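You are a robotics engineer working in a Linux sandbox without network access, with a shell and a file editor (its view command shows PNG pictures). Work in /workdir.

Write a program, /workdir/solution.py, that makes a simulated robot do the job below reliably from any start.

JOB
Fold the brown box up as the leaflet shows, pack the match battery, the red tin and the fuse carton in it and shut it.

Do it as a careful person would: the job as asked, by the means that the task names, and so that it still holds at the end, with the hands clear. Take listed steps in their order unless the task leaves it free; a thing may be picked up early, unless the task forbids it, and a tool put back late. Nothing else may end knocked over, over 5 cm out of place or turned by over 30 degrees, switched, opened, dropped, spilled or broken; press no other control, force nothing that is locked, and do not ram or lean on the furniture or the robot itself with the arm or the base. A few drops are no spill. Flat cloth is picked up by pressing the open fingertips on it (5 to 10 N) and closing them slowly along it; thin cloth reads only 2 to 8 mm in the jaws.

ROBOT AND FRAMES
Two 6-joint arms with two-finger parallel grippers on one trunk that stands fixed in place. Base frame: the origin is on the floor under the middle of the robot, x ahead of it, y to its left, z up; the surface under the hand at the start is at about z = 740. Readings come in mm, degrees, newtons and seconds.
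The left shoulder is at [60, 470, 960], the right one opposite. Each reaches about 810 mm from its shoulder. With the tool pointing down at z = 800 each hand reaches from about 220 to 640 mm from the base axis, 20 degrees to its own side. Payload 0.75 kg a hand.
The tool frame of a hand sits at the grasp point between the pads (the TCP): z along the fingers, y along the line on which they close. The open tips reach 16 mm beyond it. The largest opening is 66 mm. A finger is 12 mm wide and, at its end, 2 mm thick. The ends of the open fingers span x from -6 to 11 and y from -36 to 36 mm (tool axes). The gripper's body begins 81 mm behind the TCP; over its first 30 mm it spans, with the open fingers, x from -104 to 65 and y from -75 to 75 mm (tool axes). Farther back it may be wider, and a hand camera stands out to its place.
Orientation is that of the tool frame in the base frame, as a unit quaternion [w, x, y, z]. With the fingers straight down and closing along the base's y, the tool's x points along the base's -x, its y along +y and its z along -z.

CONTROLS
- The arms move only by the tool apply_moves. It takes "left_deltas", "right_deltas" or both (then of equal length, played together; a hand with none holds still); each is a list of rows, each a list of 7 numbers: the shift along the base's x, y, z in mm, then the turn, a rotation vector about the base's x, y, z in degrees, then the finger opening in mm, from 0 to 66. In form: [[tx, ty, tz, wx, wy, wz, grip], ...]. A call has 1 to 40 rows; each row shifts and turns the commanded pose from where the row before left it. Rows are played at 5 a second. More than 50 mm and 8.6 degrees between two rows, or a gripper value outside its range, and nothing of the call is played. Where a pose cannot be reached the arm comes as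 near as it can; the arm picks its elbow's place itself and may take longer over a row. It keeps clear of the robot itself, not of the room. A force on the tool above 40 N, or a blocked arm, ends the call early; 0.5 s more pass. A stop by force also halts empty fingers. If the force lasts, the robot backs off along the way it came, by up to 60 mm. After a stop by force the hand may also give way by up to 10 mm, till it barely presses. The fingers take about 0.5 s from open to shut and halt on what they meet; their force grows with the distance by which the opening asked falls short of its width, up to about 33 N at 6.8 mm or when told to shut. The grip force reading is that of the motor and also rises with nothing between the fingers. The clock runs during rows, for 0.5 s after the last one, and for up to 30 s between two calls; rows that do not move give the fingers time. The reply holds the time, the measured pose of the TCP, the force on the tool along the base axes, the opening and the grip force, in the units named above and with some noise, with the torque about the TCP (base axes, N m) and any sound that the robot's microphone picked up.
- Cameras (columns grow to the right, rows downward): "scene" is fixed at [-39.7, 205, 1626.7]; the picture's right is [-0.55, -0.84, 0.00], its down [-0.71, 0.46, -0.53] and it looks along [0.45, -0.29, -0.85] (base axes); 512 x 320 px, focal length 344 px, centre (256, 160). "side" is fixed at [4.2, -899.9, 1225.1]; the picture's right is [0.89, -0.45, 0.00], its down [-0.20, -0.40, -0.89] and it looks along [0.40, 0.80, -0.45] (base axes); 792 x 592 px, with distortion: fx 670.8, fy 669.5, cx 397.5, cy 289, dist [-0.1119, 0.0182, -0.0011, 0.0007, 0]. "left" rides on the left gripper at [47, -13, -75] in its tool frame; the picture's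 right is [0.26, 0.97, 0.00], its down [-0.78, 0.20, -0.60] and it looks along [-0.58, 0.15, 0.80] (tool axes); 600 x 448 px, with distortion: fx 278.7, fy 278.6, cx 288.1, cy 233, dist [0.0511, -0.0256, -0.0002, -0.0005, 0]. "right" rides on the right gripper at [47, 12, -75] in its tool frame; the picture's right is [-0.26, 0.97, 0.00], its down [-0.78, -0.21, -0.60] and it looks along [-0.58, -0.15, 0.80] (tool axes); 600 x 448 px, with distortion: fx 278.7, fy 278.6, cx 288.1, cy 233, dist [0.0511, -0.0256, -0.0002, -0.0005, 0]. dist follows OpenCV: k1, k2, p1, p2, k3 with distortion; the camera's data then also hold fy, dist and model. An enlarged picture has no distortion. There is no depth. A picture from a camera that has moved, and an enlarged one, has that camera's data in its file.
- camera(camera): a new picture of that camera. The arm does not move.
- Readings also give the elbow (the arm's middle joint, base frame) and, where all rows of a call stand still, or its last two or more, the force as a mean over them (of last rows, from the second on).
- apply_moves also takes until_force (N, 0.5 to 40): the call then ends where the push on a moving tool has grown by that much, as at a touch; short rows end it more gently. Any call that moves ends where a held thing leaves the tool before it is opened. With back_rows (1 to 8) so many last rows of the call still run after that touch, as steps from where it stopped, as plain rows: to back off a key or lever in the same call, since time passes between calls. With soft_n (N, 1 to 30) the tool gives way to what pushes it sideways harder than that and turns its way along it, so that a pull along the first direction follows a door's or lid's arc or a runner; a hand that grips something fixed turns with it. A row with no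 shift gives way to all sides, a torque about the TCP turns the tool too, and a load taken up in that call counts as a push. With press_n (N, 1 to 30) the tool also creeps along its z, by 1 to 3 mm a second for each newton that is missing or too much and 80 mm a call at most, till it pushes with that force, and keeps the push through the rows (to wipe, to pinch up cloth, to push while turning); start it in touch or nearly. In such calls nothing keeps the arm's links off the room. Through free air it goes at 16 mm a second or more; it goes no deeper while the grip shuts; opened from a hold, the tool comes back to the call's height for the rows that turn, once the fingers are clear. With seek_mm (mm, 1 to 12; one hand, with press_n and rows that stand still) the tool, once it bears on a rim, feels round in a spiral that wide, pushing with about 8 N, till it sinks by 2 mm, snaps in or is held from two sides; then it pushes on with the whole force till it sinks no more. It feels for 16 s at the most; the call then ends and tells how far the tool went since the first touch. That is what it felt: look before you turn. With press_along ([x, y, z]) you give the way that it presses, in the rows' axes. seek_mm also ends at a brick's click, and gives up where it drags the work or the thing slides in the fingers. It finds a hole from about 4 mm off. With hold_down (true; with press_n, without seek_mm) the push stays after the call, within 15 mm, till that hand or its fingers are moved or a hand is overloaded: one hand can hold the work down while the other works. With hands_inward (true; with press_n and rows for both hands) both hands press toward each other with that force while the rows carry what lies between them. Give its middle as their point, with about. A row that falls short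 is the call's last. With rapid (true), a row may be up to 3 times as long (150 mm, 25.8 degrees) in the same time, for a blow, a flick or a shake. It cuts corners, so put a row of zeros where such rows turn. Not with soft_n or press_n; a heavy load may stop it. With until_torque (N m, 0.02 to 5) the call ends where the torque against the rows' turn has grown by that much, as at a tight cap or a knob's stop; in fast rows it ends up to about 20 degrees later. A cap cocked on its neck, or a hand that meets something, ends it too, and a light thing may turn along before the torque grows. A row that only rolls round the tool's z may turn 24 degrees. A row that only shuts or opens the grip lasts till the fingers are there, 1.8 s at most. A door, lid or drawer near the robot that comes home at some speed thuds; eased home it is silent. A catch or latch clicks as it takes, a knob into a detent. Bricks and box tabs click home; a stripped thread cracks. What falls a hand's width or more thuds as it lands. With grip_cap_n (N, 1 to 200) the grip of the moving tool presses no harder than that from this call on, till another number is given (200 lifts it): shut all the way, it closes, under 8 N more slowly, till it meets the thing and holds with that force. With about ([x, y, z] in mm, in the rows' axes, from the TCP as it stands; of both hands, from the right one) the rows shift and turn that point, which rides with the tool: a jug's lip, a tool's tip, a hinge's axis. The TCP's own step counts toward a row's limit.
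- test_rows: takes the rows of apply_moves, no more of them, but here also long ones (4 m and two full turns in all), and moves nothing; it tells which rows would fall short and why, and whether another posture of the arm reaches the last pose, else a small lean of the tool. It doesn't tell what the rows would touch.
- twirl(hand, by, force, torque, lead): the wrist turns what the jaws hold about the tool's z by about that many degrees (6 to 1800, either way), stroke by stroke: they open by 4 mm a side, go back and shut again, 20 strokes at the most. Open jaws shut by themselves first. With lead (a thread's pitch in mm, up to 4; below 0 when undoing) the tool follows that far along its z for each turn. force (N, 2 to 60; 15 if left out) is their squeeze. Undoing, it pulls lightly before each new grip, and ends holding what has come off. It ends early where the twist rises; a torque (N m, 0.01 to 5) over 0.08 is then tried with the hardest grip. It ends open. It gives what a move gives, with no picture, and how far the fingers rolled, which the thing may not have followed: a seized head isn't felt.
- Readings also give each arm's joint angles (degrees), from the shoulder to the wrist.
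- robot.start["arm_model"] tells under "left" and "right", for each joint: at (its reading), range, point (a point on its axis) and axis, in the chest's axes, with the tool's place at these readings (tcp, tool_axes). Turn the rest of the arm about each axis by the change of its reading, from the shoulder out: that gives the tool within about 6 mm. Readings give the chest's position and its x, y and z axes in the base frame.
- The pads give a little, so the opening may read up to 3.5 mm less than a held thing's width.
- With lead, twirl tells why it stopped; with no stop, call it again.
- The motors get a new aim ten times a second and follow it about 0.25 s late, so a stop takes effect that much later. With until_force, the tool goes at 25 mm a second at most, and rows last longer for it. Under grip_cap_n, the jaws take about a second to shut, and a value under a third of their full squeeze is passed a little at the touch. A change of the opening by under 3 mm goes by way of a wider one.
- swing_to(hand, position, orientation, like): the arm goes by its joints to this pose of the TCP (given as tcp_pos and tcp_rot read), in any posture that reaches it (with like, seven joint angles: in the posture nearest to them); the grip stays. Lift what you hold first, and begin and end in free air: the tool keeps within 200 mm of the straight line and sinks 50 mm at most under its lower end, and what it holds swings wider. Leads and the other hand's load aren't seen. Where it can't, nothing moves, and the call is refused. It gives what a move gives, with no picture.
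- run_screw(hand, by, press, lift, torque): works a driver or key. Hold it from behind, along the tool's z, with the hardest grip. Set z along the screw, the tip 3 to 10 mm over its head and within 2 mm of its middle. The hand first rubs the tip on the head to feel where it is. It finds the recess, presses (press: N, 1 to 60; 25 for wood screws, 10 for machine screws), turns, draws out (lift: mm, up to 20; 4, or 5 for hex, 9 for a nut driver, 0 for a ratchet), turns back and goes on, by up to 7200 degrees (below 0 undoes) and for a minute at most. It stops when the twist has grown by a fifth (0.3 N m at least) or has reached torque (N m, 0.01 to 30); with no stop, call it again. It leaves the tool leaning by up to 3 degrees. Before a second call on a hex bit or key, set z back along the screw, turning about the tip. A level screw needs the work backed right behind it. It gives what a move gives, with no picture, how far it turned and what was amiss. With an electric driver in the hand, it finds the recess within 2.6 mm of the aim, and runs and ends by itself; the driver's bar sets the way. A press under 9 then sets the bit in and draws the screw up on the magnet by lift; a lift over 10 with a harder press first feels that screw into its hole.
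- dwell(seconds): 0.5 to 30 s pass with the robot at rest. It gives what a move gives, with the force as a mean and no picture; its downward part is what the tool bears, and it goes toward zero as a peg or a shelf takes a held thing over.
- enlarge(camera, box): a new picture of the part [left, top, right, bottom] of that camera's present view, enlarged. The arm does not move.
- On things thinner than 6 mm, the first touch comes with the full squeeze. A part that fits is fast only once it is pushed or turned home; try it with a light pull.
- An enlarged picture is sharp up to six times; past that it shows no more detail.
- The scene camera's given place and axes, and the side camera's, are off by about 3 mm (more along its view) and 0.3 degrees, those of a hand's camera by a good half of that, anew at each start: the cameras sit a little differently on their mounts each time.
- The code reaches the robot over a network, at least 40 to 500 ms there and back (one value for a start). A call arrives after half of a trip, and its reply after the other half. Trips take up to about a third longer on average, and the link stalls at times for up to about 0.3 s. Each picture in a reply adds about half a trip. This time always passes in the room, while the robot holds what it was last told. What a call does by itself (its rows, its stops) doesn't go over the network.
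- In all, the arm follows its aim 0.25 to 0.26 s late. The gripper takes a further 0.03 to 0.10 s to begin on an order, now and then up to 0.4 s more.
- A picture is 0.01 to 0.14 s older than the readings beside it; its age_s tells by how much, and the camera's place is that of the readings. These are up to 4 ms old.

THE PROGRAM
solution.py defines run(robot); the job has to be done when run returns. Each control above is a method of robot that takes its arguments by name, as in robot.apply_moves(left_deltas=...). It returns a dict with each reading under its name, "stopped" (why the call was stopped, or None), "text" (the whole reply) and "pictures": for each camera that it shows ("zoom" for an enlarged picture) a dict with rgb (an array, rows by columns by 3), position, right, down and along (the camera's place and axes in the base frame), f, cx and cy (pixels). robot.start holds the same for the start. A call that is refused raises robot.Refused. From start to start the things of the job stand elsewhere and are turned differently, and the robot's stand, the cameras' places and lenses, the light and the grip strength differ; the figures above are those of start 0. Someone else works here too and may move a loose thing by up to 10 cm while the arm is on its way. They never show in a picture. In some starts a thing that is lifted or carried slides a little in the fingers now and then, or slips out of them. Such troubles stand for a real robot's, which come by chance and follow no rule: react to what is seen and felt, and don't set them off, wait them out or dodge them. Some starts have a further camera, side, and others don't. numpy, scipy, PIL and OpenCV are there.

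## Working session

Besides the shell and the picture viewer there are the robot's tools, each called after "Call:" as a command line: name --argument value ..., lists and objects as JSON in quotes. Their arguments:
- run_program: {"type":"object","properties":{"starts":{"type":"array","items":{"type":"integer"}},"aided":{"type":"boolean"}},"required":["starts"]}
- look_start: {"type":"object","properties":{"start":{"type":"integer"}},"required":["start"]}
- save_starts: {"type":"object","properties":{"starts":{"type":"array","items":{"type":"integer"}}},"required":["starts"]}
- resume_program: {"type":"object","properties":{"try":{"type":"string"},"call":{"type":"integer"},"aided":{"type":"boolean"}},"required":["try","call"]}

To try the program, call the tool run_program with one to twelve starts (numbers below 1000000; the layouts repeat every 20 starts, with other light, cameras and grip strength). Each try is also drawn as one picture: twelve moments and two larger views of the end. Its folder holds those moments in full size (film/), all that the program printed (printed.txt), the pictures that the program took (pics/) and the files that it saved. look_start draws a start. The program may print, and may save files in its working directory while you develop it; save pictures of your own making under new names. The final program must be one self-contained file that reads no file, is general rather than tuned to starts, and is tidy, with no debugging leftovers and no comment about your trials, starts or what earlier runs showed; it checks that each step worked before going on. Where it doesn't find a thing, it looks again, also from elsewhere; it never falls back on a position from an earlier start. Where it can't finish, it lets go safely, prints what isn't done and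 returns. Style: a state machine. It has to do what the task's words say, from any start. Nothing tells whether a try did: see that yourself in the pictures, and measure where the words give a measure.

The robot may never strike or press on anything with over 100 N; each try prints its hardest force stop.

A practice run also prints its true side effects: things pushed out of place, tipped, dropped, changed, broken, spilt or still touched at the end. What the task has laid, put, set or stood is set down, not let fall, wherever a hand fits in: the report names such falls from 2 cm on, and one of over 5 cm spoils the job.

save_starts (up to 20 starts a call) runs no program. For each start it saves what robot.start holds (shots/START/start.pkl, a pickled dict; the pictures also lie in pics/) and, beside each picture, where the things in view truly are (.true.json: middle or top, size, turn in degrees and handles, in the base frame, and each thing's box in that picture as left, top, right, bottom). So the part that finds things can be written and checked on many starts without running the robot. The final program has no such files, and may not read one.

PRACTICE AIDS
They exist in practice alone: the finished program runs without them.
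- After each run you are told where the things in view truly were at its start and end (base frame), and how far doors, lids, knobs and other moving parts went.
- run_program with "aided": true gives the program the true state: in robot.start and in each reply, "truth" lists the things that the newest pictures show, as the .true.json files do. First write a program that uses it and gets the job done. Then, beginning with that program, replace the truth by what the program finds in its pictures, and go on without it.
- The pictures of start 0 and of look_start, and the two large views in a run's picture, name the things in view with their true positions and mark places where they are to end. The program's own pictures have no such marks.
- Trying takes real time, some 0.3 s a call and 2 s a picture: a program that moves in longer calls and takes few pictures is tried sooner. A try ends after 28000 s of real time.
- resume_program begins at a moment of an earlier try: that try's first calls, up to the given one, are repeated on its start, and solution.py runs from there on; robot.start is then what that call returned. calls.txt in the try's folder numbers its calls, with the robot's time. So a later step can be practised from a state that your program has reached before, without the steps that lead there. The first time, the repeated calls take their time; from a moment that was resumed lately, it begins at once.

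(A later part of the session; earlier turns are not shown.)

```bash
cd /workdir && cat src/c_arm.py
```

```text
# ---------------------------------------------------------------- arms

JOINTS = [0, 1, 3, 4, 5, 6]                               # the readings that belong to real joints
JOINT_RANGE = vec([-175, 175], [-104, 69], [22, 178], [-175, 175], [-105, 124], [-172, 172])
JOINT_SLACK = vec(.15, .65, .42, .2, .3, .22)             # how far friction lets a joint trail
JOINT_STIFFNESS = vec(90, 330, 300, 35, 150, 10)          # N m per radian
UPPER_ARM, FOREARM, WRIST = vec(59.55, 0, 300), 300.0, 200.0
TIP = vec(2.5, 0, 16)                                     # between the fingertips, in tool axes
OPEN = 66.0
FULL_GRIP = 200

# A hand's errors: of its joint readings, of its shoulder's place, of its camera's place and aim,
# and the pixels by which its pictures make the card look wider.
OFFSETS, STAND, MOUNT, AIM, BLOOM = slice(0, 6), slice(6, 9), slice(9, 12), slice(12, 15), 15
ERROR_SPREAD = vec(1.2, .7, .7, 3, 3, 3, 6, 6, 2, 1.2, 1.2, 2, .25, .25, .1, 1)


@dataclass
class Goal:
    """The tool's point `tool` at `point`; what is left out stays as it is.

    The tool then pushes with `force` at its point `bearing` and twists with `torque` (N m).
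    """
    point: np.ndarray = None
    turn: np.ndarray = None
    grip: float = None
    force: np.ndarray = (0, 0, 0)
    torque: np.ndarray = (0, 0, 0)
    tool: np.ndarray = tuple(TIP)
    bearing: np.ndarray = None
    rows: int = 1


class Arm:
    """Kinematics and elasticity of one arm."""

    def __init__(self, name, model, chest):
        self.name = name
        self.sign = 1 if name == "right" else -1
        self.shoulder = chest + vec(*model["point"][0][:2], 0)

    def chain(self, q):
        """The tool's place and turn, and a point and the axis of each joint."""
        s = self.sign
        waist = about_z(s * q[0])
        elbow = self.shoulder + waist @ about_y(q[1]) @ UPPER_ARM
        forearm = waist @ about_y(q[1] + q[2])
        wrist = elbow + FOREARM * forearm[:, 2]
        rolled = forearm @ about_z(s * q[3])
        turn = rolled @ about_y(q[4]) @ about_z(s * q[5])
        points = np.array([self.shoulder, self.shoulder, elbow, wrist, wrist, wrist])
        axes = np.array([s * Z, waist[:, 1], waist[:, 1], s * forearm[:, 2], rolled[:, 1],
                         s * turn[:, 2]])
        return wrist + WRIST * turn[:, 2], turn, points, axes

    def forward(self, q):
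        return self.chain(q)[:2]

    def inverse(self, place, turn):
        """The joint angles for a pose of the TCP, or None where it is too far."""
        d = place - WRIST * turn[:, 2] - self.shoulder
        upper, crook = norm(UPPER_ARM), atan2(UPPER_ARM[0], UPPER_ARM[2])
        c = (d @ d - upper ** 2 - FOREARM ** 2) / (2 * upper * FOREARM)
        if abs(c) > 1:
            return None
        bend, waist = np.degrees(np.arccos(c)), atan2(d[1], d[0])
        lift = (atan2(norm(d[:2]), d[2]) - crook
                - atan2(FOREARM * sin(bend), upper + FOREARM * cos(bend)))
        m = (about_z(waist) @ about_y(lift + bend + crook)).T @ turn
        return vec(self.sign * waist, lift, bend + crook, self.sign * atan2(m[1, 2], m[0, 2]),
                   atan2(norm(m[:2, 2]), m[2, 2]), self.sign * atan2(m[2, 1], -m[2, 0]))

    def give(self, q, point, force, torque):
        """By how much the joints' aims must lead to push and twist like this at a point."""
        _, _, points, axes = self.chain(q)
        moments = np.cross((point - points) / 1000, force) + torque
        return np.degrees((axes * moments).sum(1) / JOINT_STIFFNESS)


class Hand(Arm):
    """Moves one arm, allowing for its joints' offsets, softness and friction."""

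    def __init__(self, link, name):
        start = link.robot.start
        super().__init__(name, start["arm_model"][name], vec(*start["chest position"]).round(-1))
        self.link = link
        self.errors = np.zeros(len(ERROR_SPREAD))
        self.grip = min(OPEN, self.gap)
        self.run = np.zeros(6)            # each joint's last travel in one direction
        self.aim = self.strain = self.lead = self.command = None
        self.reckon(self.load())

    def reading(self, what):
        return self.link.reply[f"{self.name}_{what}"]

    @property
    def gap(self):
        return self.reading("finger_gap")

    @property
    def squeeze(self):
        return self.reading("gripper_force")

    @property
    def pinches(self):
        """Whether there is card between the shut fingers."""
        return .8 < self.gap < 12

    @property
    def force(self):
        return vec(*self.reading("force"))

    @property
    def read_pose(self):
        w, x, y, z = self.reading("tcp_rot")
        return vec(*self.reading("tcp_pos")), Rotation.from_quat([x, y, z, w]).as_matrix()

    @property
    def joints(self):
        read = vec(*self.reading("joint angles"))[JOINTS]
        finer = self.inverse(*self.read_pose)
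        return finer if finer is not None and abs(finer - read).max() < 1.5 else read

    def actual(self, joints, errors=None):
        """Where the tool truly is at these joint readings."""
        errors = self.errors if errors is None else errors
        place, turn = self.forward(joints + errors[OFFSETS])
        return place + errors[STAND], turn

    def solve(self, point, turn, tool=TIP):
        """The joint readings at which the tool's point truly lies there, or None."""
        q = self.inverse(point - turn @ tool - self.errors[STAND], turn)
        return None if q is None else q - self.errors[OFFSETS]

    @property
    def pose(self):
        return self.actual(self.joints)

    def at(self, tool=TIP):
        place, turn = self.pose
        return place + turn @ tool

    def load(self):
        """How far the joints' aims lead them, going by the force reading."""
        q = self.joints
        return self.give(q, self.forward(q)[0], -self.force, -vec(*self.reading("torque")))

    def reckon(self, lead, strain=0):
        """Take the arm to be where it reads, its aim leading by friction and strain."""
        self.aim, self.lead, self.strain = self.joints, lead + np.zeros(6), strain + np.zeros(6)
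        self.command = self.aim + self.lead + self.strain

    @staticmethod
    def leeway(q):
        """How far the joints are from the ends of their ranges, and the elbow from straight."""
        return -np.inf if q is None else min(*(q - JOINT_RANGE[:, 0]), *(JOINT_RANGE[:, 1] - q))

    def reaches(self, point, turn, margin=3, tool=TIP):
        return self.leeway(self.solve(point, turn, tool)) > margin

    def leaned_to_reach(self, points, turn, tool=TIP):
        """The turn, tipped away from the shoulder by as much as it takes to reach all points."""
        away = (np.mean(points, 0) - self.shoulder) * [1, 1, 0]
        for angle in range(0, 55, 3):
            tipped = leaning(turn, away, angle)
            if all(self.reaches(point, tipped, 6, tool) for point in points):
                return tipped
        raise Trouble(f"the {self.name} hand cannot reach {np.round(points[0])}")

    def steps(self, goal, step, swing):
        """Joint readings on the way to a goal: a straight way, where the joints' ranges allow it."""
        q0 = self.aim
        place, turn0 = self.actual(q0)
        point0 = place + turn0 @ goal.tool
        point1 = point0 if goal.point is None else goal.point
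        turn1 = turn0 if goal.turn is None else goal.turn
        q1 = self.solve(point1, turn1, goal.tool)
        if q1 is None:
            raise Trouble(f"the {self.name} hand cannot reach {np.round(point1)}")
        change = turn_vector(turn1 @ turn0.T)
        wide = abs(q1[5] - q0[5]) > 100
        angle = max(norm(change), abs(q1[5] - q0[5]) if wide else 0)
        count = int(max(goal.rows, np.ceil(norm(point1 - point0) / step), np.ceil(angle / swing)))
        parts = np.arange(1, count + 1) / count
        by_joints = q0 + (q1 - q0) * parts[:, None]
        straight = [self.solve(point0 + (point1 - point0) * part,
                               self.actual(q)[1] if wide else turn_by(change * part) @ turn0, goal.tool)
                    for part, q in zip(parts, by_joints)]
        margin = min(2, self.leeway(q0), self.leeway(q1)) - 1
        return zip(parts, straight if all(self.leeway(q) > margin for q in straight) else by_joints)

    def rows(self, goals, step, swing, friction):
        """The rows for some goals, and for each row the goal that it serves."""
        rows, owners = [], []
        place, turn = self.forward(self.command)
        self.run = np.zeros(6)
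        for number, goal in enumerate(goals):
            self.grip = self.grip if goal.grip is None else float(np.clip(goal.grip, 0, OPEN))
            bearing = goal.tool if goal.bearing is None else goal.bearing
            strain0, lead0 = self.strain, self.lead
            for part, aim in self.steps(goal, step, swing):
                q = aim + self.errors[OFFSETS]
                tcp, axes = self.forward(q)
                wanted = self.give(q, tcp + axes @ bearing, vec(*goal.force), vec(*goal.torque))
                strain = strain0 + (wanted - strain0) * part
                change = aim + strain - self.aim - self.strain
                self.run = np.where(self.run * change < 0, change, self.run + change)
                if friction:
                    self.lead = np.clip(self.lead + 8 * change,
                                        np.minimum(-JOINT_SLACK, .7 * self.lead),
                                        np.maximum(JOINT_SLACK, .7 * self.lead))
                else:
                    self.lead = lead0 * (1 - part)
                self.aim, self.strain, self.command = aim, strain, aim + strain + self.lead
                next_place, next_turn = self.forward(self.command)
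                shift, change = next_place - place, turn_vector(next_turn @ turn.T)
                count = int(max(1, np.ceil(norm(shift) / 49), np.ceil(norm(change) / 8.5)))
                rows += [[*(shift / count).tolist(), *(change / count).tolist(), self.grip]] * count
                owners += [number] * count
                place, turn = next_place, next_turn
        return rows, owners

    def push(self, *goals, step=30, swing=6, friction=False, persist=False, **options):
        """Go on from the last goal, in touch with something. Tells whether all rows ran.

        With `persist`, a panel that slides out of the fingers does not end the move.
        """
        for _ in range(4):
            rows, owners = self.rows(goals, step, swing, friction)
            played = self.link.play(self, rows, **options)
            if played == len(rows):
                return True
            self.reckon(self.load())
            if not (persist and self.link.lost_hold):
                break
            goals = goals[owners[played]:]
        return False

    def bear(self, *goals, **options):
        """Like push, but from where the tool is and with the force that it feels now."""
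        self.reckon(0, self.load())
        return self.push(*goals, **options)

    def move(self, *goals, **options):
        """Move through free air."""
        done = self.push(*goals, friction=True, **options)
        if done:
            trailing = np.clip(self.command - self.joints, -JOINT_SLACK, JOINT_SLACK)
            self.reckon(np.where(abs(self.run) > 3 * JOINT_SLACK, JOINT_SLACK * np.sign(self.run),
                                 trailing))
        return done

    def settle(self, point, turn, tool=TIP, within=1.5):
        """Move through free air, and correct until the tool is there."""
        for _ in range(4):
            self.move(Goal(point, turn, tool=tool))
            if norm(self.at(tool) - point) < within:
                break

    def easiest(self, point, turn):
        """Of a turn and the same one with the fingers swapped, that with the wrist less wound up."""
        def winding(choice):
            q = self.solve(point, choice)
            return np.inf if q is None else abs(q[5])
        return min(turn, turn @ about_z(180), key=winding)

    def over(self, height):
        """The goal of rising to a height, and of drawing in as far as it takes to reach that."""
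        place, turn = self.actual(self.aim)
        point, home = vec(*(place + turn @ TIP)[:2], height), unit((self.shoulder - place) * [1, 1, 0])
        back = next((back for back in range(0, 100, 5) if self.reaches(point + back * home, turn, 0)), 0)
        return Goal(point + back * home)

    def rise(self, height):
        if self.at()[2] < height:
            self.reckon(self.load())
            self.move(self.over(height))

    def travel(self, point, turn, grip=None, tool=TIP):
        """Go up, across and down to a point."""
        clear = self.link.clear_height
        goals = [self.over(clear)] if self.at()[2] < clear - 15 else []
        goals += [Goal(vec(*point[:2], max(clear, point[2])), turn, grip, tool=tool), Goal(point, tool=tool)]
        self.move(*goals, step=40, swing=8, grip_cap_n=FULL_GRIP)

    def let_go(self, grip=None, rise=3):
        """Stop pressing, and open the fingers."""
        self.bear(Goal(self.at() + rise * Z, rows=2), Goal(grip=grip, rows=2), grip_cap_n=FULL_GRIP)

    def stay(self, seconds):
        self.link.reply = self.link.robot.dwell(seconds=seconds)


class Link:
    """The robot and its newest readings."""

    def __init__(self, robot):
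        self.robot = robot
        self.reply = robot.start
        self.clear_height = TABLE + 85        # fingertips pass over the box at this height
        self.clicks = 0
        self.left, self.right = Hand(self, "left"), Hand(self, "right")

    @property
    def lost_hold(self):
        return "left the tool" in self.reply["text"]

    def play(self, hand, rows, **options):
        """Tells how many rows were done."""
        for first in range(0, len(rows), 40):
            self.reply = self.robot.apply_moves(
                **{f"{hand.name}_deltas": rows[first:first + 40]}, **options)
            self.clicks += "".join(re.findall(r"heard:.*", self.reply["text"])).count("click")
            if self.reply["stopped"] or "out of reach" in self.reply["text"]:
                row = re.search(r"row (\d+)", self.reply["text"])
                return min(len(rows), first + int(row[1])) - 1 if row else first
        return len(rows)
```

```bash
cd /workdir && cat src/d_sight.py
```

```text
# ---------------------------------------------------------------- pictures

def sample(image, pixels, outside=0.0):
    return ndimage.map_coordinates(image, [pixels[..., 1], pixels[..., 0]], order=1, cval=outside)


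def filled(shape, polygons):
    mask = np.zeros(shape, np.uint8)
    for polygon in polygons:
        cv2.fillPoly(mask, [np.round(np.clip(polygon, -2e3, 3e3) * 16).astype(np.int32)], 1, shift=4)
    return mask


class View:
    """A picture, its pixels sorted by colour, and its camera."""

    def __init__(self, picture, hand=None):
        self.focal = vec(picture["f"], picture.get("fy", picture["f"]))
        self.middle = vec(picture["cx"], picture["cy"])
        self.distortion = vec(*picture.get("dist", [0] * 5))
        self.place = vec(*picture["position"])
        self.axes = np.column_stack([picture[key] for key in ("right", "down", "along")])
        self.hand = hand
        if hand:
            place, turn = hand.read_pose
            self.joints = hand.joints
            self.place, self.axes = (self.place - place) @ turn, turn.T @ self.axes
        self.rgb = picture["rgb"]  #D
        r, g, b = np.moveaxis(cv2.GaussianBlur(picture["rgb"].astype(np.float32), (0, 0), .7), 2, 0)
        mat = (g - r > .07 * (g + r) + 2) & (g > 1.1 * b)
        red = (r > 2.1 * g) & (r > 50)
        yellow = (r > .95 * g) & (g > .62 * r) & (b < .34 * g) & (r > 60)
        card = (r > .97 * g) & (b < .86 * r) & (r > 45) & (r - b > 22) & ~red & ~yellow
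        plain = ~(mat | red | yellow | card)
        patches, _ = ndimage.label(ndimage.binary_opening(plain, iterations=2))
        border = np.r_[patches[0], patches[-1], patches[:, 0], patches[:, -1]]
        reaches_out = ndimage.binary_dilation(np.isin(patches, border[border > 0]), iterations=2)
        self.warmth = r - g
        self.mat, self.red, self.yellow, self.card = np.float32([mat, red, yellow, card])
        self.plain = np.float32(plain * np.where(reaches_out, .2, 1))

    def pose(self, errors=None):
        if not self.hand:
            return self.place, self.axes
        errors = self.hand.errors if errors is None else errors
        place, turn = self.hand.actual(self.joints, errors)
        return place + turn @ (self.place + errors[MOUNT]), turn @ turn_by(errors[AIM]) @ self.axes

    def project(self, points, pose=None):
        """Pixels; points behind or far beside the camera come to lie well outside the picture."""
        place, axes = pose or self.pose()
        seen = (points - place) @ axes
        depth = np.maximum(seen[..., 2], np.linalg.norm(seen[..., :2], axis=-1) / 2.2 + 1e-6)
        x, y = seen[..., 0] / depth, seen[..., 1] / depth
        k1, k2, p1, p2, k3 = self.distortion
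        r = np.minimum(x * x + y * y, 2)
        grow = 1 + r * (k1 + r * (k2 + r * k3))
        return self.middle + self.focal * np.stack([x * grow + 2 * p1 * x * y + p2 * (r + 2 * x * x),
                                                    y * grow + 2 * p2 * x * y + p1 * (r + 2 * y * y)], -1)

    def cover(self, thing):
        """The part of the picture that a thing fills."""
        pose, parts = self.pose(), np.arange(4)[:, None] / 4
        return filled(self.mat.shape, [
            self.project((a[:, None] + parts * (np.roll(a, -1, 0) - a)[:, None]).reshape(-1, 3), pose)
            for a in thing.corners()])

    def from_above(self, images, centre, cell, half):
        """Images of this view laid onto the level of a centre, in a square around it."""
        steps = np.arange(-half, half + 1) * cell
        pixels = np.float32(self.project(centre + steps[:, None, None] * Y + steps[:, None] * X))
        return [cv2.remap(image, pixels, None, cv2.INTER_LINEAR) for image in images]

    def shadow(self, thing, centre, cell, half):
        """The part of such a square that a thing hides."""
        eye = self.pose()[0]
        cast = [eye + (a - eye) * (centre[2] - eye[2]) / np.minimum(a[:, 2:] - eye[2], -20)
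                for a in thing.corners()]
        return filled((2 * half + 1,) * 2, [(a - centre)[:, :2] / cell + half for a in cast])

    def edges(self, pixels, normals, reach):
        """Where the card ends and the mat begins, along each normal; NaN where that is not seen."""
        steps = np.arange(-reach - 4, reach + 4.1, .5)
        line = pixels[:, None] + steps[:, None] * normals[:, None]
        warmth, card, mat = (sample(image, line) for image in (self.warmth, self.card, self.mat))
        k = np.arange(8, len(steps) - 9)
        outside = warmth[:, k + 7]
        half = (outside + np.maximum(warmth[:, k - 6], 0)) / 2
        before, after = warmth[:, k] - half, warmth[:, k + 1] - half
        crossing = (before > 0) & (after <= 0) & (card[:, k - 7] > .5) & (mat[:, k + 7] > .5)
        offsets = np.where(crossing, steps[k] + .5 * before / np.maximum(before - after, 1e-6), np.inf)
        nearest = offsets[np.arange(len(pixels)), abs(offsets).argmin(1)]
        return np.where(np.isfinite(nearest), nearest, np.nan)


def search(thing, views, radius, turns, cell):
    """The place within a radius, and the turn, at which a thing's shape best fits the views.

    The score is 1 where all of the thing and of the ground around it is seen in every view.
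    """
    points = np.concatenate(thing.corners())
    centre = vec(*thing.centre[:2], points[:, 2].mean() if isinstance(thing, Item) else TABLE)
    extent = np.linalg.norm(points - centre, axis=1).max()
    rim, half, reach = max(2, int(extent / 12 / cell)), int((1.2 * extent + 25) / cell), int(radius / cell)
    maps = [view.from_above(thing.shades(view), centre, cell, half + reach) for view in views]
    best = -np.inf, thing
    for turn in turns:
        turned, scores = thing.moved(thing.centre, thing.yaw + turn), 0
        for view, images in zip(views, maps):
            inside = view.shadow(turned, centre, cell, half)
            beside = cv2.dilate(inside, np.ones((3, 3)), iterations=rim) - inside
            for image, mask in zip(images, (inside, beside)):
                scores += cv2.matchTemplate(image, np.float32(mask / max(1, mask.sum())), cv2.TM_CCORR)
        row, column = np.unravel_index(scores.argmax(), scores.shape)
        score = scores[row, column] / (2 * len(views))
        if score > best[0]:
            best = score, turned.moved(thing.centre + cell * vec(column - reach, row - reach, 0), turned.yaw)
    return best


def rim_points():
    """Points along the edges of all panels: the panel's number, the point and the outward normal."""
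    numbers, points, normals = [], [], []
    for number, panel in enumerate(PANELS.values()):
        corners = np.array(panel.outline, float)
        for a, b in zip(corners, np.roll(corners, -1, 0)):
            count = int(norm(b - a) / 6)
            along = unit(b - a)
            normal = vec(along[1], -along[0]) * np.sign(cv2.contourArea(np.float32(corners), True))
            for part in (np.arange(count) + .5) / max(count, 1):
                numbers.append(number)
                points.append([*(a + (b - a) * part), CARD / 2])
                normals.append([*normal, 0])
    return np.array(numbers), np.array(points), np.array(normals)


RIM_PANEL, RIM, RIM_NORMAL = rim_points()


def placed(box, panels, points):
    turns, shifts = (np.array(part)[panels] for part in zip(*box.frames().values()))
    return np.einsum("nij,nj->ni", turns, points) + shifts


class Outline:
    """Points of the box's outline against the mat, paired with where a view shows them."""

    def __init__(self, view, box, reach):
        pose = view.pose()
        points = placed(box, RIM_PANEL, RIM)
        face, outward = (placed(box, RIM_PANEL, RIM + way) - points for way in (Z, RIM_NORMAL))
        tangent = np.cross(face, outward)
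        across = np.cross(points - pose[0], tangent)
        across /= np.linalg.norm(across, axis=1, keepdims=True)
        across *= np.sign((across * outward).sum(1, keepdims=True))
        edge = np.sign((across * face).sum(1, keepdims=True)) * CARD / 2
        points += edge * face
        pixels = view.project(points, pose)
        along = view.project(points + tangent, pose) - pixels
        normals = along[:, ::-1] * [1, -1] / (np.linalg.norm(along, axis=1, keepdims=True) + 1e-9)
        normals *= np.sign((normals * (view.project(points + across, pose) - pixels)).sum(1, keepdims=True))
        covered = view.cover(box)
        free = np.flatnonzero(np.all([sample(covered, pixels + step * normals, 1) == 0
                                      for step in (2, 4, 6, min(reach, 16))], 0))
        pixels, normals = pixels[free], normals[free]
        offsets = view.edges(pixels, normals, reach)
        found = np.isfinite(offsets)
        line = pixels + np.linspace(-reach, reach, 7)[:, None, None] * normals
        belied = np.all(sample(view.mat, line) > .5, 0) | np.all(sample(view.card, line) > .5, 0)
        self.belied = int((belied & ~found).sum())
        self.view, self.panels, self.normals = view, RIM_PANEL[free[found]], normals[found]
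        self.points = (RIM + edge * Z)[free[found]]
        self.pixels = pixels[found] + offsets[found, None] * self.normals
        self.scale = ((points[free[found]] - pose[0]) @ pose[1][:, 2]) / view.focal[0]

    def misses(self, box, errors):
        """By how many mm the picture's edge lies outside each point."""
        pixels = self.view.project(placed(box, self.panels, self.points), self.view.pose(errors))
        return (((self.pixels - pixels) * self.normals).sum(1) - errors[BLOOM]) * self.scale


class Sight:
    """Finds things with the hands' cameras, and learns the hands' errors from the box's outline."""

    NOISE = 2.5                           # mm, of one point of the outline; they err together

    def __init__(self, link):
        self.link, self.hands = link, [link.left, link.right]
        self.mount = {hand: View(link.robot.start["pictures"][hand.name], hand) for hand in self.hands}
        self.forget()

    def forget(self):
        self.doubt = np.diag(np.tile(ERROR_SPREAD, 2) ** 2)
        for hand in self.hands:
            hand.errors = np.zeros(len(ERROR_SPREAD))

    def picture(self, hand):
        return View(self.link.robot.camera(camera=hand.name)["pictures"][hand.name], hand)

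    def fixed_views(self):
        return [View(self.link.robot.camera(camera=name)["pictures"][name])
                for name in self.link.robot.start["pictures"] if name not in ("left", "right")]

    def view_from(self, hand, eye, target, across):
        """A picture from as near the eye as the hand gets, the target just over the fingers in it."""
        mount, gaze = self.mount[hand], unit(vec(0, -.3, 1))
        eye = vec(np.clip(eye[0], 235, 460), hand.sign * min(hand.sign * eye[1], 40), eye[2])
        home = unit((hand.shoulder - eye) * [1, 1, 0])
        shifts = [back * home - down * Z for back in range(-90, 520, 30) for down in (0, 40, 80)]
        for shift in sorted(shifts, key=norm):
            along, choices = unit(target - eye - shift), []
            for flip in (1, -1):
                right = flip * unit(across - (across @ along) * along)
                turn = (np.column_stack([right, np.cross(along, right), along])
                        @ np.array([X, np.cross(gaze, X), gaze]) @ mount.axes.T)
                if hand.reaches(eye + shift, turn, 8, mount.place):
                    choices.append((abs(hand.solve(eye + shift, turn, mount.place)[5]), flip, turn))
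            if choices and eye[2] + shift[2] > TABLE + 190:
                turn = min(choices)[2]
                hand.travel(eye + shift + turn @ (TIP - mount.place), turn, OPEN)
                break
        return self.picture(hand)

    def adjust(self, box, views, spread, reaches):
        """Fit the box's place, the angles in `spread` and the hands' errors to the outline."""
        names, size = list(spread), len(ERROR_SPREAD)
        count = 3 + len(names)
        prior = np.r_[box.centre[:2], box.yaw, [box.angle[name] for name in names],
                      self.hands[0].errors, self.hands[1].errors]
        weight = np.diag(np.r_[vec(30, 30, 8, *spread.values()) ** -2, np.zeros(2 * size)])
        weight[count:, count:] = np.linalg.inv(self.doubt)

        def shaped(x):
            return box.moved(x[:2], x[2]).bent(**dict(zip(names, x[3:count])))

        def linearised(outline, x):
            first = count + size * self.hands.index(outline.view.hand)
            misses, slopes = outline.misses(shaped(x), x[first:first + size]), np.zeros((len(x), len(outline.scale)))
            for i in [*range(count), *range(first, first + size)]:
                y = x + .01 * np.eye(len(x))[i]
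                slopes[i] = (outline.misses(shaped(y), y[first:first + size]) - misses) / .01
            return misses, slopes.T

        x = prior
        for reach in reaches:
            misses, slopes = map(np.concatenate, zip(*[linearised(Outline(view, shaped(x), reach), x)
                                                       for view in views]))
            change = np.zeros(len(x))
            for _ in range(8):
                trust = self.NOISE ** -2 / (1 + ((misses + slopes @ change) / max(1, reach / 4)) ** 2)
                information = slopes.T @ (trust[:, None] * slopes) + weight
                change = -np.linalg.solve(information, slopes.T @ (trust * misses) + weight @ (x - prior))
            x = x + change
            self.hands[0].errors, self.hands[1].errors = x[count:].reshape(2, size)
        return shaped(x), np.linalg.inv(information)[count:, count:]

    @staticmethod
    def agreement(box, views, reach=6, within=2.5):
        """How many points of the outline the views bear out, and how many they belie."""
        outlines = [Outline(view, box, reach) for view in views]
        misses = np.concatenate([o.misses(box, o.view.hand.errors) for o in outlines])
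        near = int((abs(misses) < within).sum())
        say("   agree", near, len(misses) - near, sum(o.belied for o in outlines), "mm %.1f" % np.median(np.r_[abs(misses), 0]))  #D
        return near, len(misses) - near + sum(o.belied for o in outlines)

    def fit(self, box, views, loose=(), reaches=(12, 8, 5, 5)):
        """The box as the views show it, or None; the loose panels may stand at any angle."""
        before, expected = [hand.errors for hand in self.hands], box.angle
        spread = {name: 12 if name in loose else 4 for name in PANELS if name in loose or box.angle[name]}
        for _ in range(2 if loose else 1):
            for name in loose:
                box = self.swung(box, views, name, expected[name])
            self.hands[0].errors, self.hands[1].errors = before
            box, doubt = self.adjust(box, views, spread, reaches)
        seen, belied = self.agreement(box, views)
        if seen > max(30, 2.5 * belied):
            self.doubt = doubt + np.diag(np.tile(ERROR_SPREAD / 50, 2) ** 2)
            return box
        self.hands[0].errors, self.hands[1].errors = before
        return None

    @staticmethod
    def swung(box, views, name, expected):
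        """The box with one panel at the angle at which it covers the most card and the least mat."""
        def score(angle):
            state = box.bent(**{name: angle})
            return (sum(float((view.cover(state) * (view.card - view.mat)).sum()) for view in views)
                    - 3 * abs(angle - expected))
        return box.bent(**{name: max([expected, *range(0, 115, 6)], key=score)})

    def confirm(self, hand, thing):
        """Make sure, just before touching a thing, that it still lies where it was seen."""
        view = self.picture(hand)
        if isinstance(thing, Box):
            seen, belied = self.agreement(thing, [view], 16, 7)
            stayed = belied <= max(12, seen)
        else:
            score, found = search(thing, [view], 24, (0,), 2)
            say("   glance %.2f" % score, found.centre - thing.centre)  #D
            stayed = score > .25 and norm(found.centre - thing.centre) < 10
        if not stayed:
            raise Trouble("a thing is no longer where it was seen")
```

```bash
cd /workdir && cat src/e_fold.py
```

```text
# ---------------------------------------------------------------- folding

LYING = 30.0      # below this angle only friction can lift a panel's edge


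class Crease:
    """One hand at a panel whose parent lies flat on the table.

    The inner fingertip stands in the crease and holds the parent down, while the hand rolls
    about it and the outer finger takes the panel's edge along. The card springs back after
    each roll, but less far, so that the next bite is deeper.
    """

    def __init__(self, hand, box, name, along=0.0):
        panel = PANELS[name]
        self.hand, self.length = hand, panel.length
        self.out = box.way(*panel.outward)
        self.axis = np.cross(Z, self.out)
        self.line = box.at(*panel.pivot, CARD) + along * self.axis
        self.straight = hand.easiest(self.line + self.out * self.length / 2, upright(self.axis))
        self.side = np.sign(self.straight[:, 1] @ self.out)
        self.table = box.centre[2]

    def turn(self, roll):
        return turn_by(-roll * self.axis) @ self.straight

    def inner(self, gap):
        return TIP - self.side * (gap / 2 + 2) * Y

    def outer(self, gap):
        return TIP + self.side * gap / 2 * Y

    @property
    def anchor(self):
        return self.hand.at(self.inner(self.hand.gap))

    def roll(self, angle, press, drag=0, twist=0, grip=None, swing=2, **options):
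        goal = Goal(self.anchor, self.turn(angle), grip, -press * Z - drag * self.out,
                    -twist * self.axis, self.inner(self.hand.gap))
        done = self.hand.bear(goal, swing=swing, **options)
        self.note("roll")  #D
        return done

    def spread(self, gap, press, **options):
        """Open or close the fingers while the inner tip stays where it stands."""
        count = int(np.ceil(abs(gap - self.hand.gap) / 9))
        gaps = np.linspace(self.hand.gap, gap, count + 1)[1:]
        done = self.hand.bear(*[Goal(self.anchor, None, g, -press * Z, tool=self.inner(g))
                                for g in gaps], **options)
        self.note("spread")  #D
        return done

    def land(self, rest, confirm):
        """Stand the inner tip on the parent, with the outer one over the table beyond the edge."""
        hand, reach = self.hand, self.length * cos(rest)
        gap = min(OPEN, reach + 22)
        flat, inner, outer = -atan2(CARD, gap), self.inner(gap), self.outer(gap)
        spot = self.line - (gap + 4 - reach) / 2 * self.out
        turn = self.turn(flat - 2.5 if rest < LYING else flat + 2.5)
        hand.travel(spot + 60 * Z, turn, gap, inner)
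        confirm()
        hand.settle(spot + 9 * Z, turn, inner)
        if rest < LYING:
            hand.push(Goal(spot + 2 * Z, tool=inner), Goal(force=-14 * Z, tool=outer, rows=2))
            self.table = hand.at(outer)[2]
            self.note("table")  #D
        hand.push(Goal(spot, self.turn(flat + 2.5), tool=inner, rows=2),
                  Goal(force=-14 * Z, tool=inner, rows=2))
        hand.bear(Goal(self.anchor, self.turn(flat + 2.5), force=-14 * Z, tool=inner, rows=2))
        self.note("landed")  #D

    def holds_edge(self, gap):
        return self.hand.gap > gap - 9 and self.hand.squeeze > 5

    def break_in(self, top=50):
        """The first roll, from the flat, where friction alone holds the edge."""
        hand, gap = self.hand, self.length - 2.5
        drop = self.anchor[2] - self.table - .3
        flat = -atan2(CARD - .3, gap) - atan2(drop - CARD + .3, hand.gap)
        hand.push(Goal(None, self.turn(-atan2(drop, hand.gap)), None, -14 * Z,
                       tool=self.inner(hand.gap)),
                  Goal(None, self.turn(flat), gap, -14 * Z, bearing=self.inner(gap), rows=2))
        self.note("bite")  #D
        self.roll(flat, 26, drag=3)
        self.roll(flat + 2, 26, drag=4, twist=.1, grip=gap - 12, grip_cap_n=15)
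        self.roll(flat + 9.5, 26, drag=7, twist=.3, swing=1.5)
        if self.holds_edge(gap):
            self.roll(22, 26, drag=7, twist=.4, swing=1.6, grip_cap_n=22)
        if self.holds_edge(gap):
            self.roll(top, 22, drag=5, twist=.3, swing=3)
        return self.holds_edge(gap)

    def let_back(self):
        """Let the panel spring back, and stand astride it again."""
        self.spread(self.length + 7, 14, grip_cap_n=FULL_GRIP)
        self.roll(-1, 14, swing=5)

    def stand_up(self, bitten):
        """From astride a panel that stands off the table to a deep pinch on it."""
        hand, steep = self.hand, self.length * cos(44) - 4
        if bitten:
            self.let_back()
        for _ in range(3):
            self.spread(steep, 18, grip_cap_n=20)
            if hand.gap < steep + 2.5:
                self.spread(0, 10, grip_cap_n=26)
                hand.push(Goal(force=-10 * Z, rows=2))
                self.note("pinch")  #D
                if hand.gap < 12:
                    return hand.pinches
            self.roll(49, 18, drag=3, twist=.3, grip=hand.gap - 8, swing=3.5, grip_cap_n=18)
            self.let_back()
        return False

    def overbend(self, roll, seconds):
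        """With a deep pinch, bend the panel past the upright and bring it back."""
        hand, height = self.hand, 6
        foot = hand.at()
        hand.push(Goal(foot, grip=12), grip_cap_n=FULL_GRIP)
        hand.push(Goal(foot + height * Z, self.turn(0)), Goal(grip=0, rows=2), friction=True)
        self.note("deep")  #D
        foot = hand.at() - height * Z

        def bent(angle, **load):
            return Goal(foot + height * (cos(angle) * Z - sin(angle) * self.out), self.turn(angle),
                        **load)

        hand.push(*[bent(roll * part, force=-3 * Z, torque=-.3 * self.axis)
                    for part in (.25, .5, .75, 1)], swing=4, friction=True)
        hand.stay(seconds)
        self.note("over")  #D
        hand.push(*[bent(roll * part) for part in (.66, .33, 0)], friction=True)
        self.note("back")  #D

    def squash(self, angle):
        """From astride the upright panel, stand the inner tip well inside and press the panel over."""
        hand, inset, wide = self.hand, self.length + 2, self.inner(OPEN)
        foot = vec(*hand.at()[:2], self.line[2])
        spot = foot - inset * self.out
        hand.bear(Goal(foot + 7 * Z, self.turn(0), rows=2), Goal(grip=OPEN, rows=3),
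                  grip_cap_n=FULL_GRIP)
        hand.move(Goal(spot + 6 * Z, self.turn(2), tool=wide, rows=2))
        hand.push(Goal(spot, tool=wide), Goal(force=-18 * Z, tool=wide, rows=2))
        self.note("wide")  #D
        anchor = self.anchor
        hinge = anchor + (inset - 2) * self.out - CARD / 2 * Z

        def on_panel(a):
            radius = inset * sin(min(a - 85, 44))
            return (hinge + radius * (cos(a) * self.out + sin(a) * Z)
                    + CARD / 2 * (sin(a) * self.out - cos(a) * Z))

        def anchored(a):
            span = on_panel(a) - anchor
            gap = norm(span) - 2
            return Goal(anchor, self.turn(max(2, atan2(span[2], span @ self.out))), gap, -18 * Z,
                        tool=self.inner(gap))

        hand.bear(Goal(anchor, None, 58, -18 * Z, tool=self.inner(58)),
                  *[anchored(a) for a in (95, 110, 120, 130)], swing=4, persist=True)
        self.note("130")  #D
        hinge = hinge + hand.at(self.outer(hand.gap)) - on_panel(130)
        hand.push(*[Goal(on_panel(a), self.turn(40), np.interp(a, (137, 150), (28, 15)), -18 * Z,
                         tool=self.outer(np.interp(a, (137, 150), (28, 15))), rows=2)
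                    for a in np.linspace(137, angle, 5)], persist=True)
        self.note("squashed")  #D
        hand.push(Goal(on_panel(135), self.turn(42), 30, -8 * Z, tool=self.outer(30), rows=3),
                  *[anchored(a) for a in (115, 95)],
                  Goal(anchor, self.turn(2), OPEN, -8 * Z, tool=wide, rows=2), persist=True)
        self.note("back")  #D

    def pinch(self, rest, height):
        """Take hold of a panel that stands, which also sets it upright."""
        hand, lean = self.hand, self.length * cos(rest) / 2 * self.out
        hand.travel(self.line + lean + 62 * Z, self.turn(0), 50)
        hand.settle(self.line + lean + 58 * Z, self.turn(0), within=4)
        hand.move(Goal(self.line + lean + height * Z), Goal(self.line + height * Z, grip=20),
                  Goal(grip=0, rows=2), step=20)
        self.note("pinched")  #D
        return hand.pinches

    def leave(self, gap=36):
        self.hand.let_go(max(gap, self.hand.gap), 2)
        self.hand.rise(self.line[2] + 75)
        self.note("left")  #D


def twist_ear(hand, box, name, most=164):
    """Pinch an ear from above and swing it in, well past the square. Tells the angle that it keeps."""
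    across, along = np.sign(PANELS[name].pivot)
    radius, height, rest = 48, 30, box.angle[name]
    hinge = box.at(102.5 * across, 83 * along, height)

    def swung(angle, flip, lift=0, **more):
        way = box.way(-across * sin(angle), along * cos(angle))
        return Goal(hinge + radius * way + lift * Z, upright(flip * way), **more)

    def winding(flip):
        goals = [swung(angle, flip) for angle in np.linspace(-6, most, 10)]
        return abs(np.unwrap([hand.solve(goal.point, goal.turn)[5] for goal in goals], period=360)).max()

    flip = min((1, -1), key=winding)
    first = swung(rest - 6, flip)
    hand.travel(first.point + 32 * Z, first.turn, 44)
    hand.settle(first.point + 28 * Z, first.turn, within=3)
    hand.move(first, swung(rest - 2, flip, grip=20), Goal(grip=0, rows=2), step=14)
    note("held", hand)  #D
    angle = rest
    for stop in (80, 125, most):
        if hand.pinches and stop > angle:
            rest = max(rest, .7 * (angle - 24))
            hand.move(*[swung(a, flip, 2) for a in np.linspace(angle, stop, 6)[1:]], swing=7.5)
            angle = stop
            note("twisted", hand)  #D
    if hand.pinches:
        rest = 88
        hand.move(*[swung(a, flip, 1) for a in (135, 120, 105, 92)], swing=7.5)
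    hand.move(Goal(grip=22, rows=2))
    hand.rise(hinge[2] + 45)
    note("let go", hand)  #D
    return rest


def press_on(hand, spot, turn, gap, force, confirm=lambda: None):
    """Stand both fingertips on a spot and press."""
    hand.travel(spot + 60 * Z, turn, gap)
    confirm()
    hand.settle(spot + 9 * Z, turn, within=3)
    hand.push(Goal(spot + Z), Goal(force=-force * Z, rows=2))
    note("pressed", hand)  #D


def pin(hand, spot, toward, lean, gap):
    press_on(hand, spot, leaning(upright(toward), toward, lean), gap, 20)


def drag(hand, thing, centre, yaw, turn, force):
    """Draw the thing that the fingertips press on along the table, and turn it."""
    first, spin = hand.at(), yaw - thing.yaw
    last = vec(*centre[:2], thing.centre[2]) + about_z(spin) @ (first - thing.centre)
    stages = int(np.ceil(max(norm(last - first) / 90, abs(spin) / 15, 1)))
    for part in [*(np.arange(stages) + 1) / stages, 1]:
        here = hand.at()
        way = (first + (last - first) * part - here) * [1, 1, 0]
        if part == 1 and norm(way) < 5 and norm(turn_vector(hand.pose[1] @ turn.T @ about_z(-spin))) < 3:
            break
        push = force * (.4 * unit(way) - Z)
        hand.bear(Goal(here, force=push, rows=2),
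                  Goal(here + way, about_z(spin * part) @ turn, force=push), step=12, swing=2.5)
        note("dragged", hand)  #D
    hand.bear(Goal(hand.at(), force=-.6 * force * Z, rows=2))
    hand.let_go()
    hand.rise(first[2] + 65)


class Roll:
    """The left hand rolls the front wall over the ears, and the right one presses its tabs home."""

    ALONG = 45
    # The angles of the front, top and inner wall, the outer finger's height, and the downward push.
    WAY_OVER = [((78, 8, 82), 42, 3), ((90, 8, 82), 42, 3), ((91, 8, 100), 38, 6), ((91, 8, 115), 32, 8),
                ((91, 10, 128), 25, 8), ((91, 15, 135), 20, 8), ((91, 30, 130), 17, 6),
                ((91, 50, 120), 14, 3), ((91, 70, 110), 12, 0)]

    def __init__(self, link, box):
        self.link, self.left, self.right, self.box = link, link.left, link.right, box
        self.out = box.way(0, 1)
        self.straight = self.left.easiest(box.at(0, 86, 20), upright(box.way(1, 0)))

    def on(self, angles, name, v):
        return self.box.bent(**dict(zip(("front", "top", "inner"), angles))).on(name, self.ALONG, v, 0)

    def pushing(self, angles, lean, gap, press=0, rows=1):
        side = np.sign(self.straight[:, 1] @ self.out)
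        return Goal(self.on(angles, "inner", 186), leaning(self.straight, -self.out, lean), gap,
                    -press * Z, tool=TIP - side * gap / 2 * Y, rows=rows)

    def astride(self, angles, height, press):
        span = self.on(angles, "front", 86.5 + height) - self.on(angles, "inner", 186)
        return self.pushing(angles, atan2(-span[2], span @ self.out), norm(span), press, 3)

    def push_up(self):
        """Get under the inner wall from behind, and push the front wall up by it."""
        hand, angles = self.left, [self.box.angle[name] for name in ("front", "top", "inner")]
        if angles[0] > 25:
            first = self.astride(angles, 42, 0)
            hand.travel(first.point + 30 * Z + 6 * self.out, first.turn, first.grip + 14, first.tool)
            hand.move(first, self.astride((66, 18, 80), 42, 2), step=8)
            return
        first = self.pushing((0, 0, angles[2]), 42, 0)
        behind = first.point + 22 * self.out
        hand.travel(behind, first.turn, 0, first.tool)
        hand.settle(behind, first.turn, first.tool, within=3)
        note("behind", hand, first.tool)  #D
        hand.move(self.pushing((0, 0, 52), 42, 0), self.pushing((15, 5, 62), 42, 0),
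                  *[self.pushing((15 + 5 * k, 9, 70 + 1.4 * k), 42 - 2.2 * k, 4.8 * k)
                    for k in range(1, 11)], step=5, swing=3)
        note("up", hand)  #D

    def roll_over(self):
        """Tells whether the fingers close on the doubled wall."""
        for goals in (self.WAY_OVER[:3], self.WAY_OVER[3:6], self.WAY_OVER[6:]):
            self.left.push(*[self.astride(*goal) for goal in goals], persist=True)
            note("roll", self.left)  #D
        self.left.push(Goal(grip=0, rows=3))
        note("rolled", self.left)  #D
        return 4 < self.left.gap < 14

    def lock(self):
        """Tells whether the tabs clicked home."""
        left, right, clicks = self.left, self.right, self.link.clicks
        spot, turn = self.box.at(-84, 82, 57), leaning(upright(self.out), self.out, 20)
        right.travel(spot + 20 * Z, turn, 10)
        right.settle(spot + 8 * Z, turn)
        left.push(Goal(grip=0, rows=5), grip_cap_n=9)
        right.push(Goal(spot))
        for force in (36, 42, 50, 58):
            right.bear(Goal(vec(*spot[:2], right.at()[2]), turn, force=-25 * Z, rows=2))
            right.push(Goal(force=-force * Z), Goal(force=-force * Z, rows=2))
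            note(f"press {force}", right)  #D
            if self.link.clicks == clicks and force < 50:
                left.bear(Goal(left.at() - 3 * Z, force=-16 * Z, rows=3))
                note("draw", left)  #D
            if self.link.clicks > clicks:
                break
        right.let_go(rise=10)
        right.rise(TABLE + 110)
        return self.link.clicks > clicks
```

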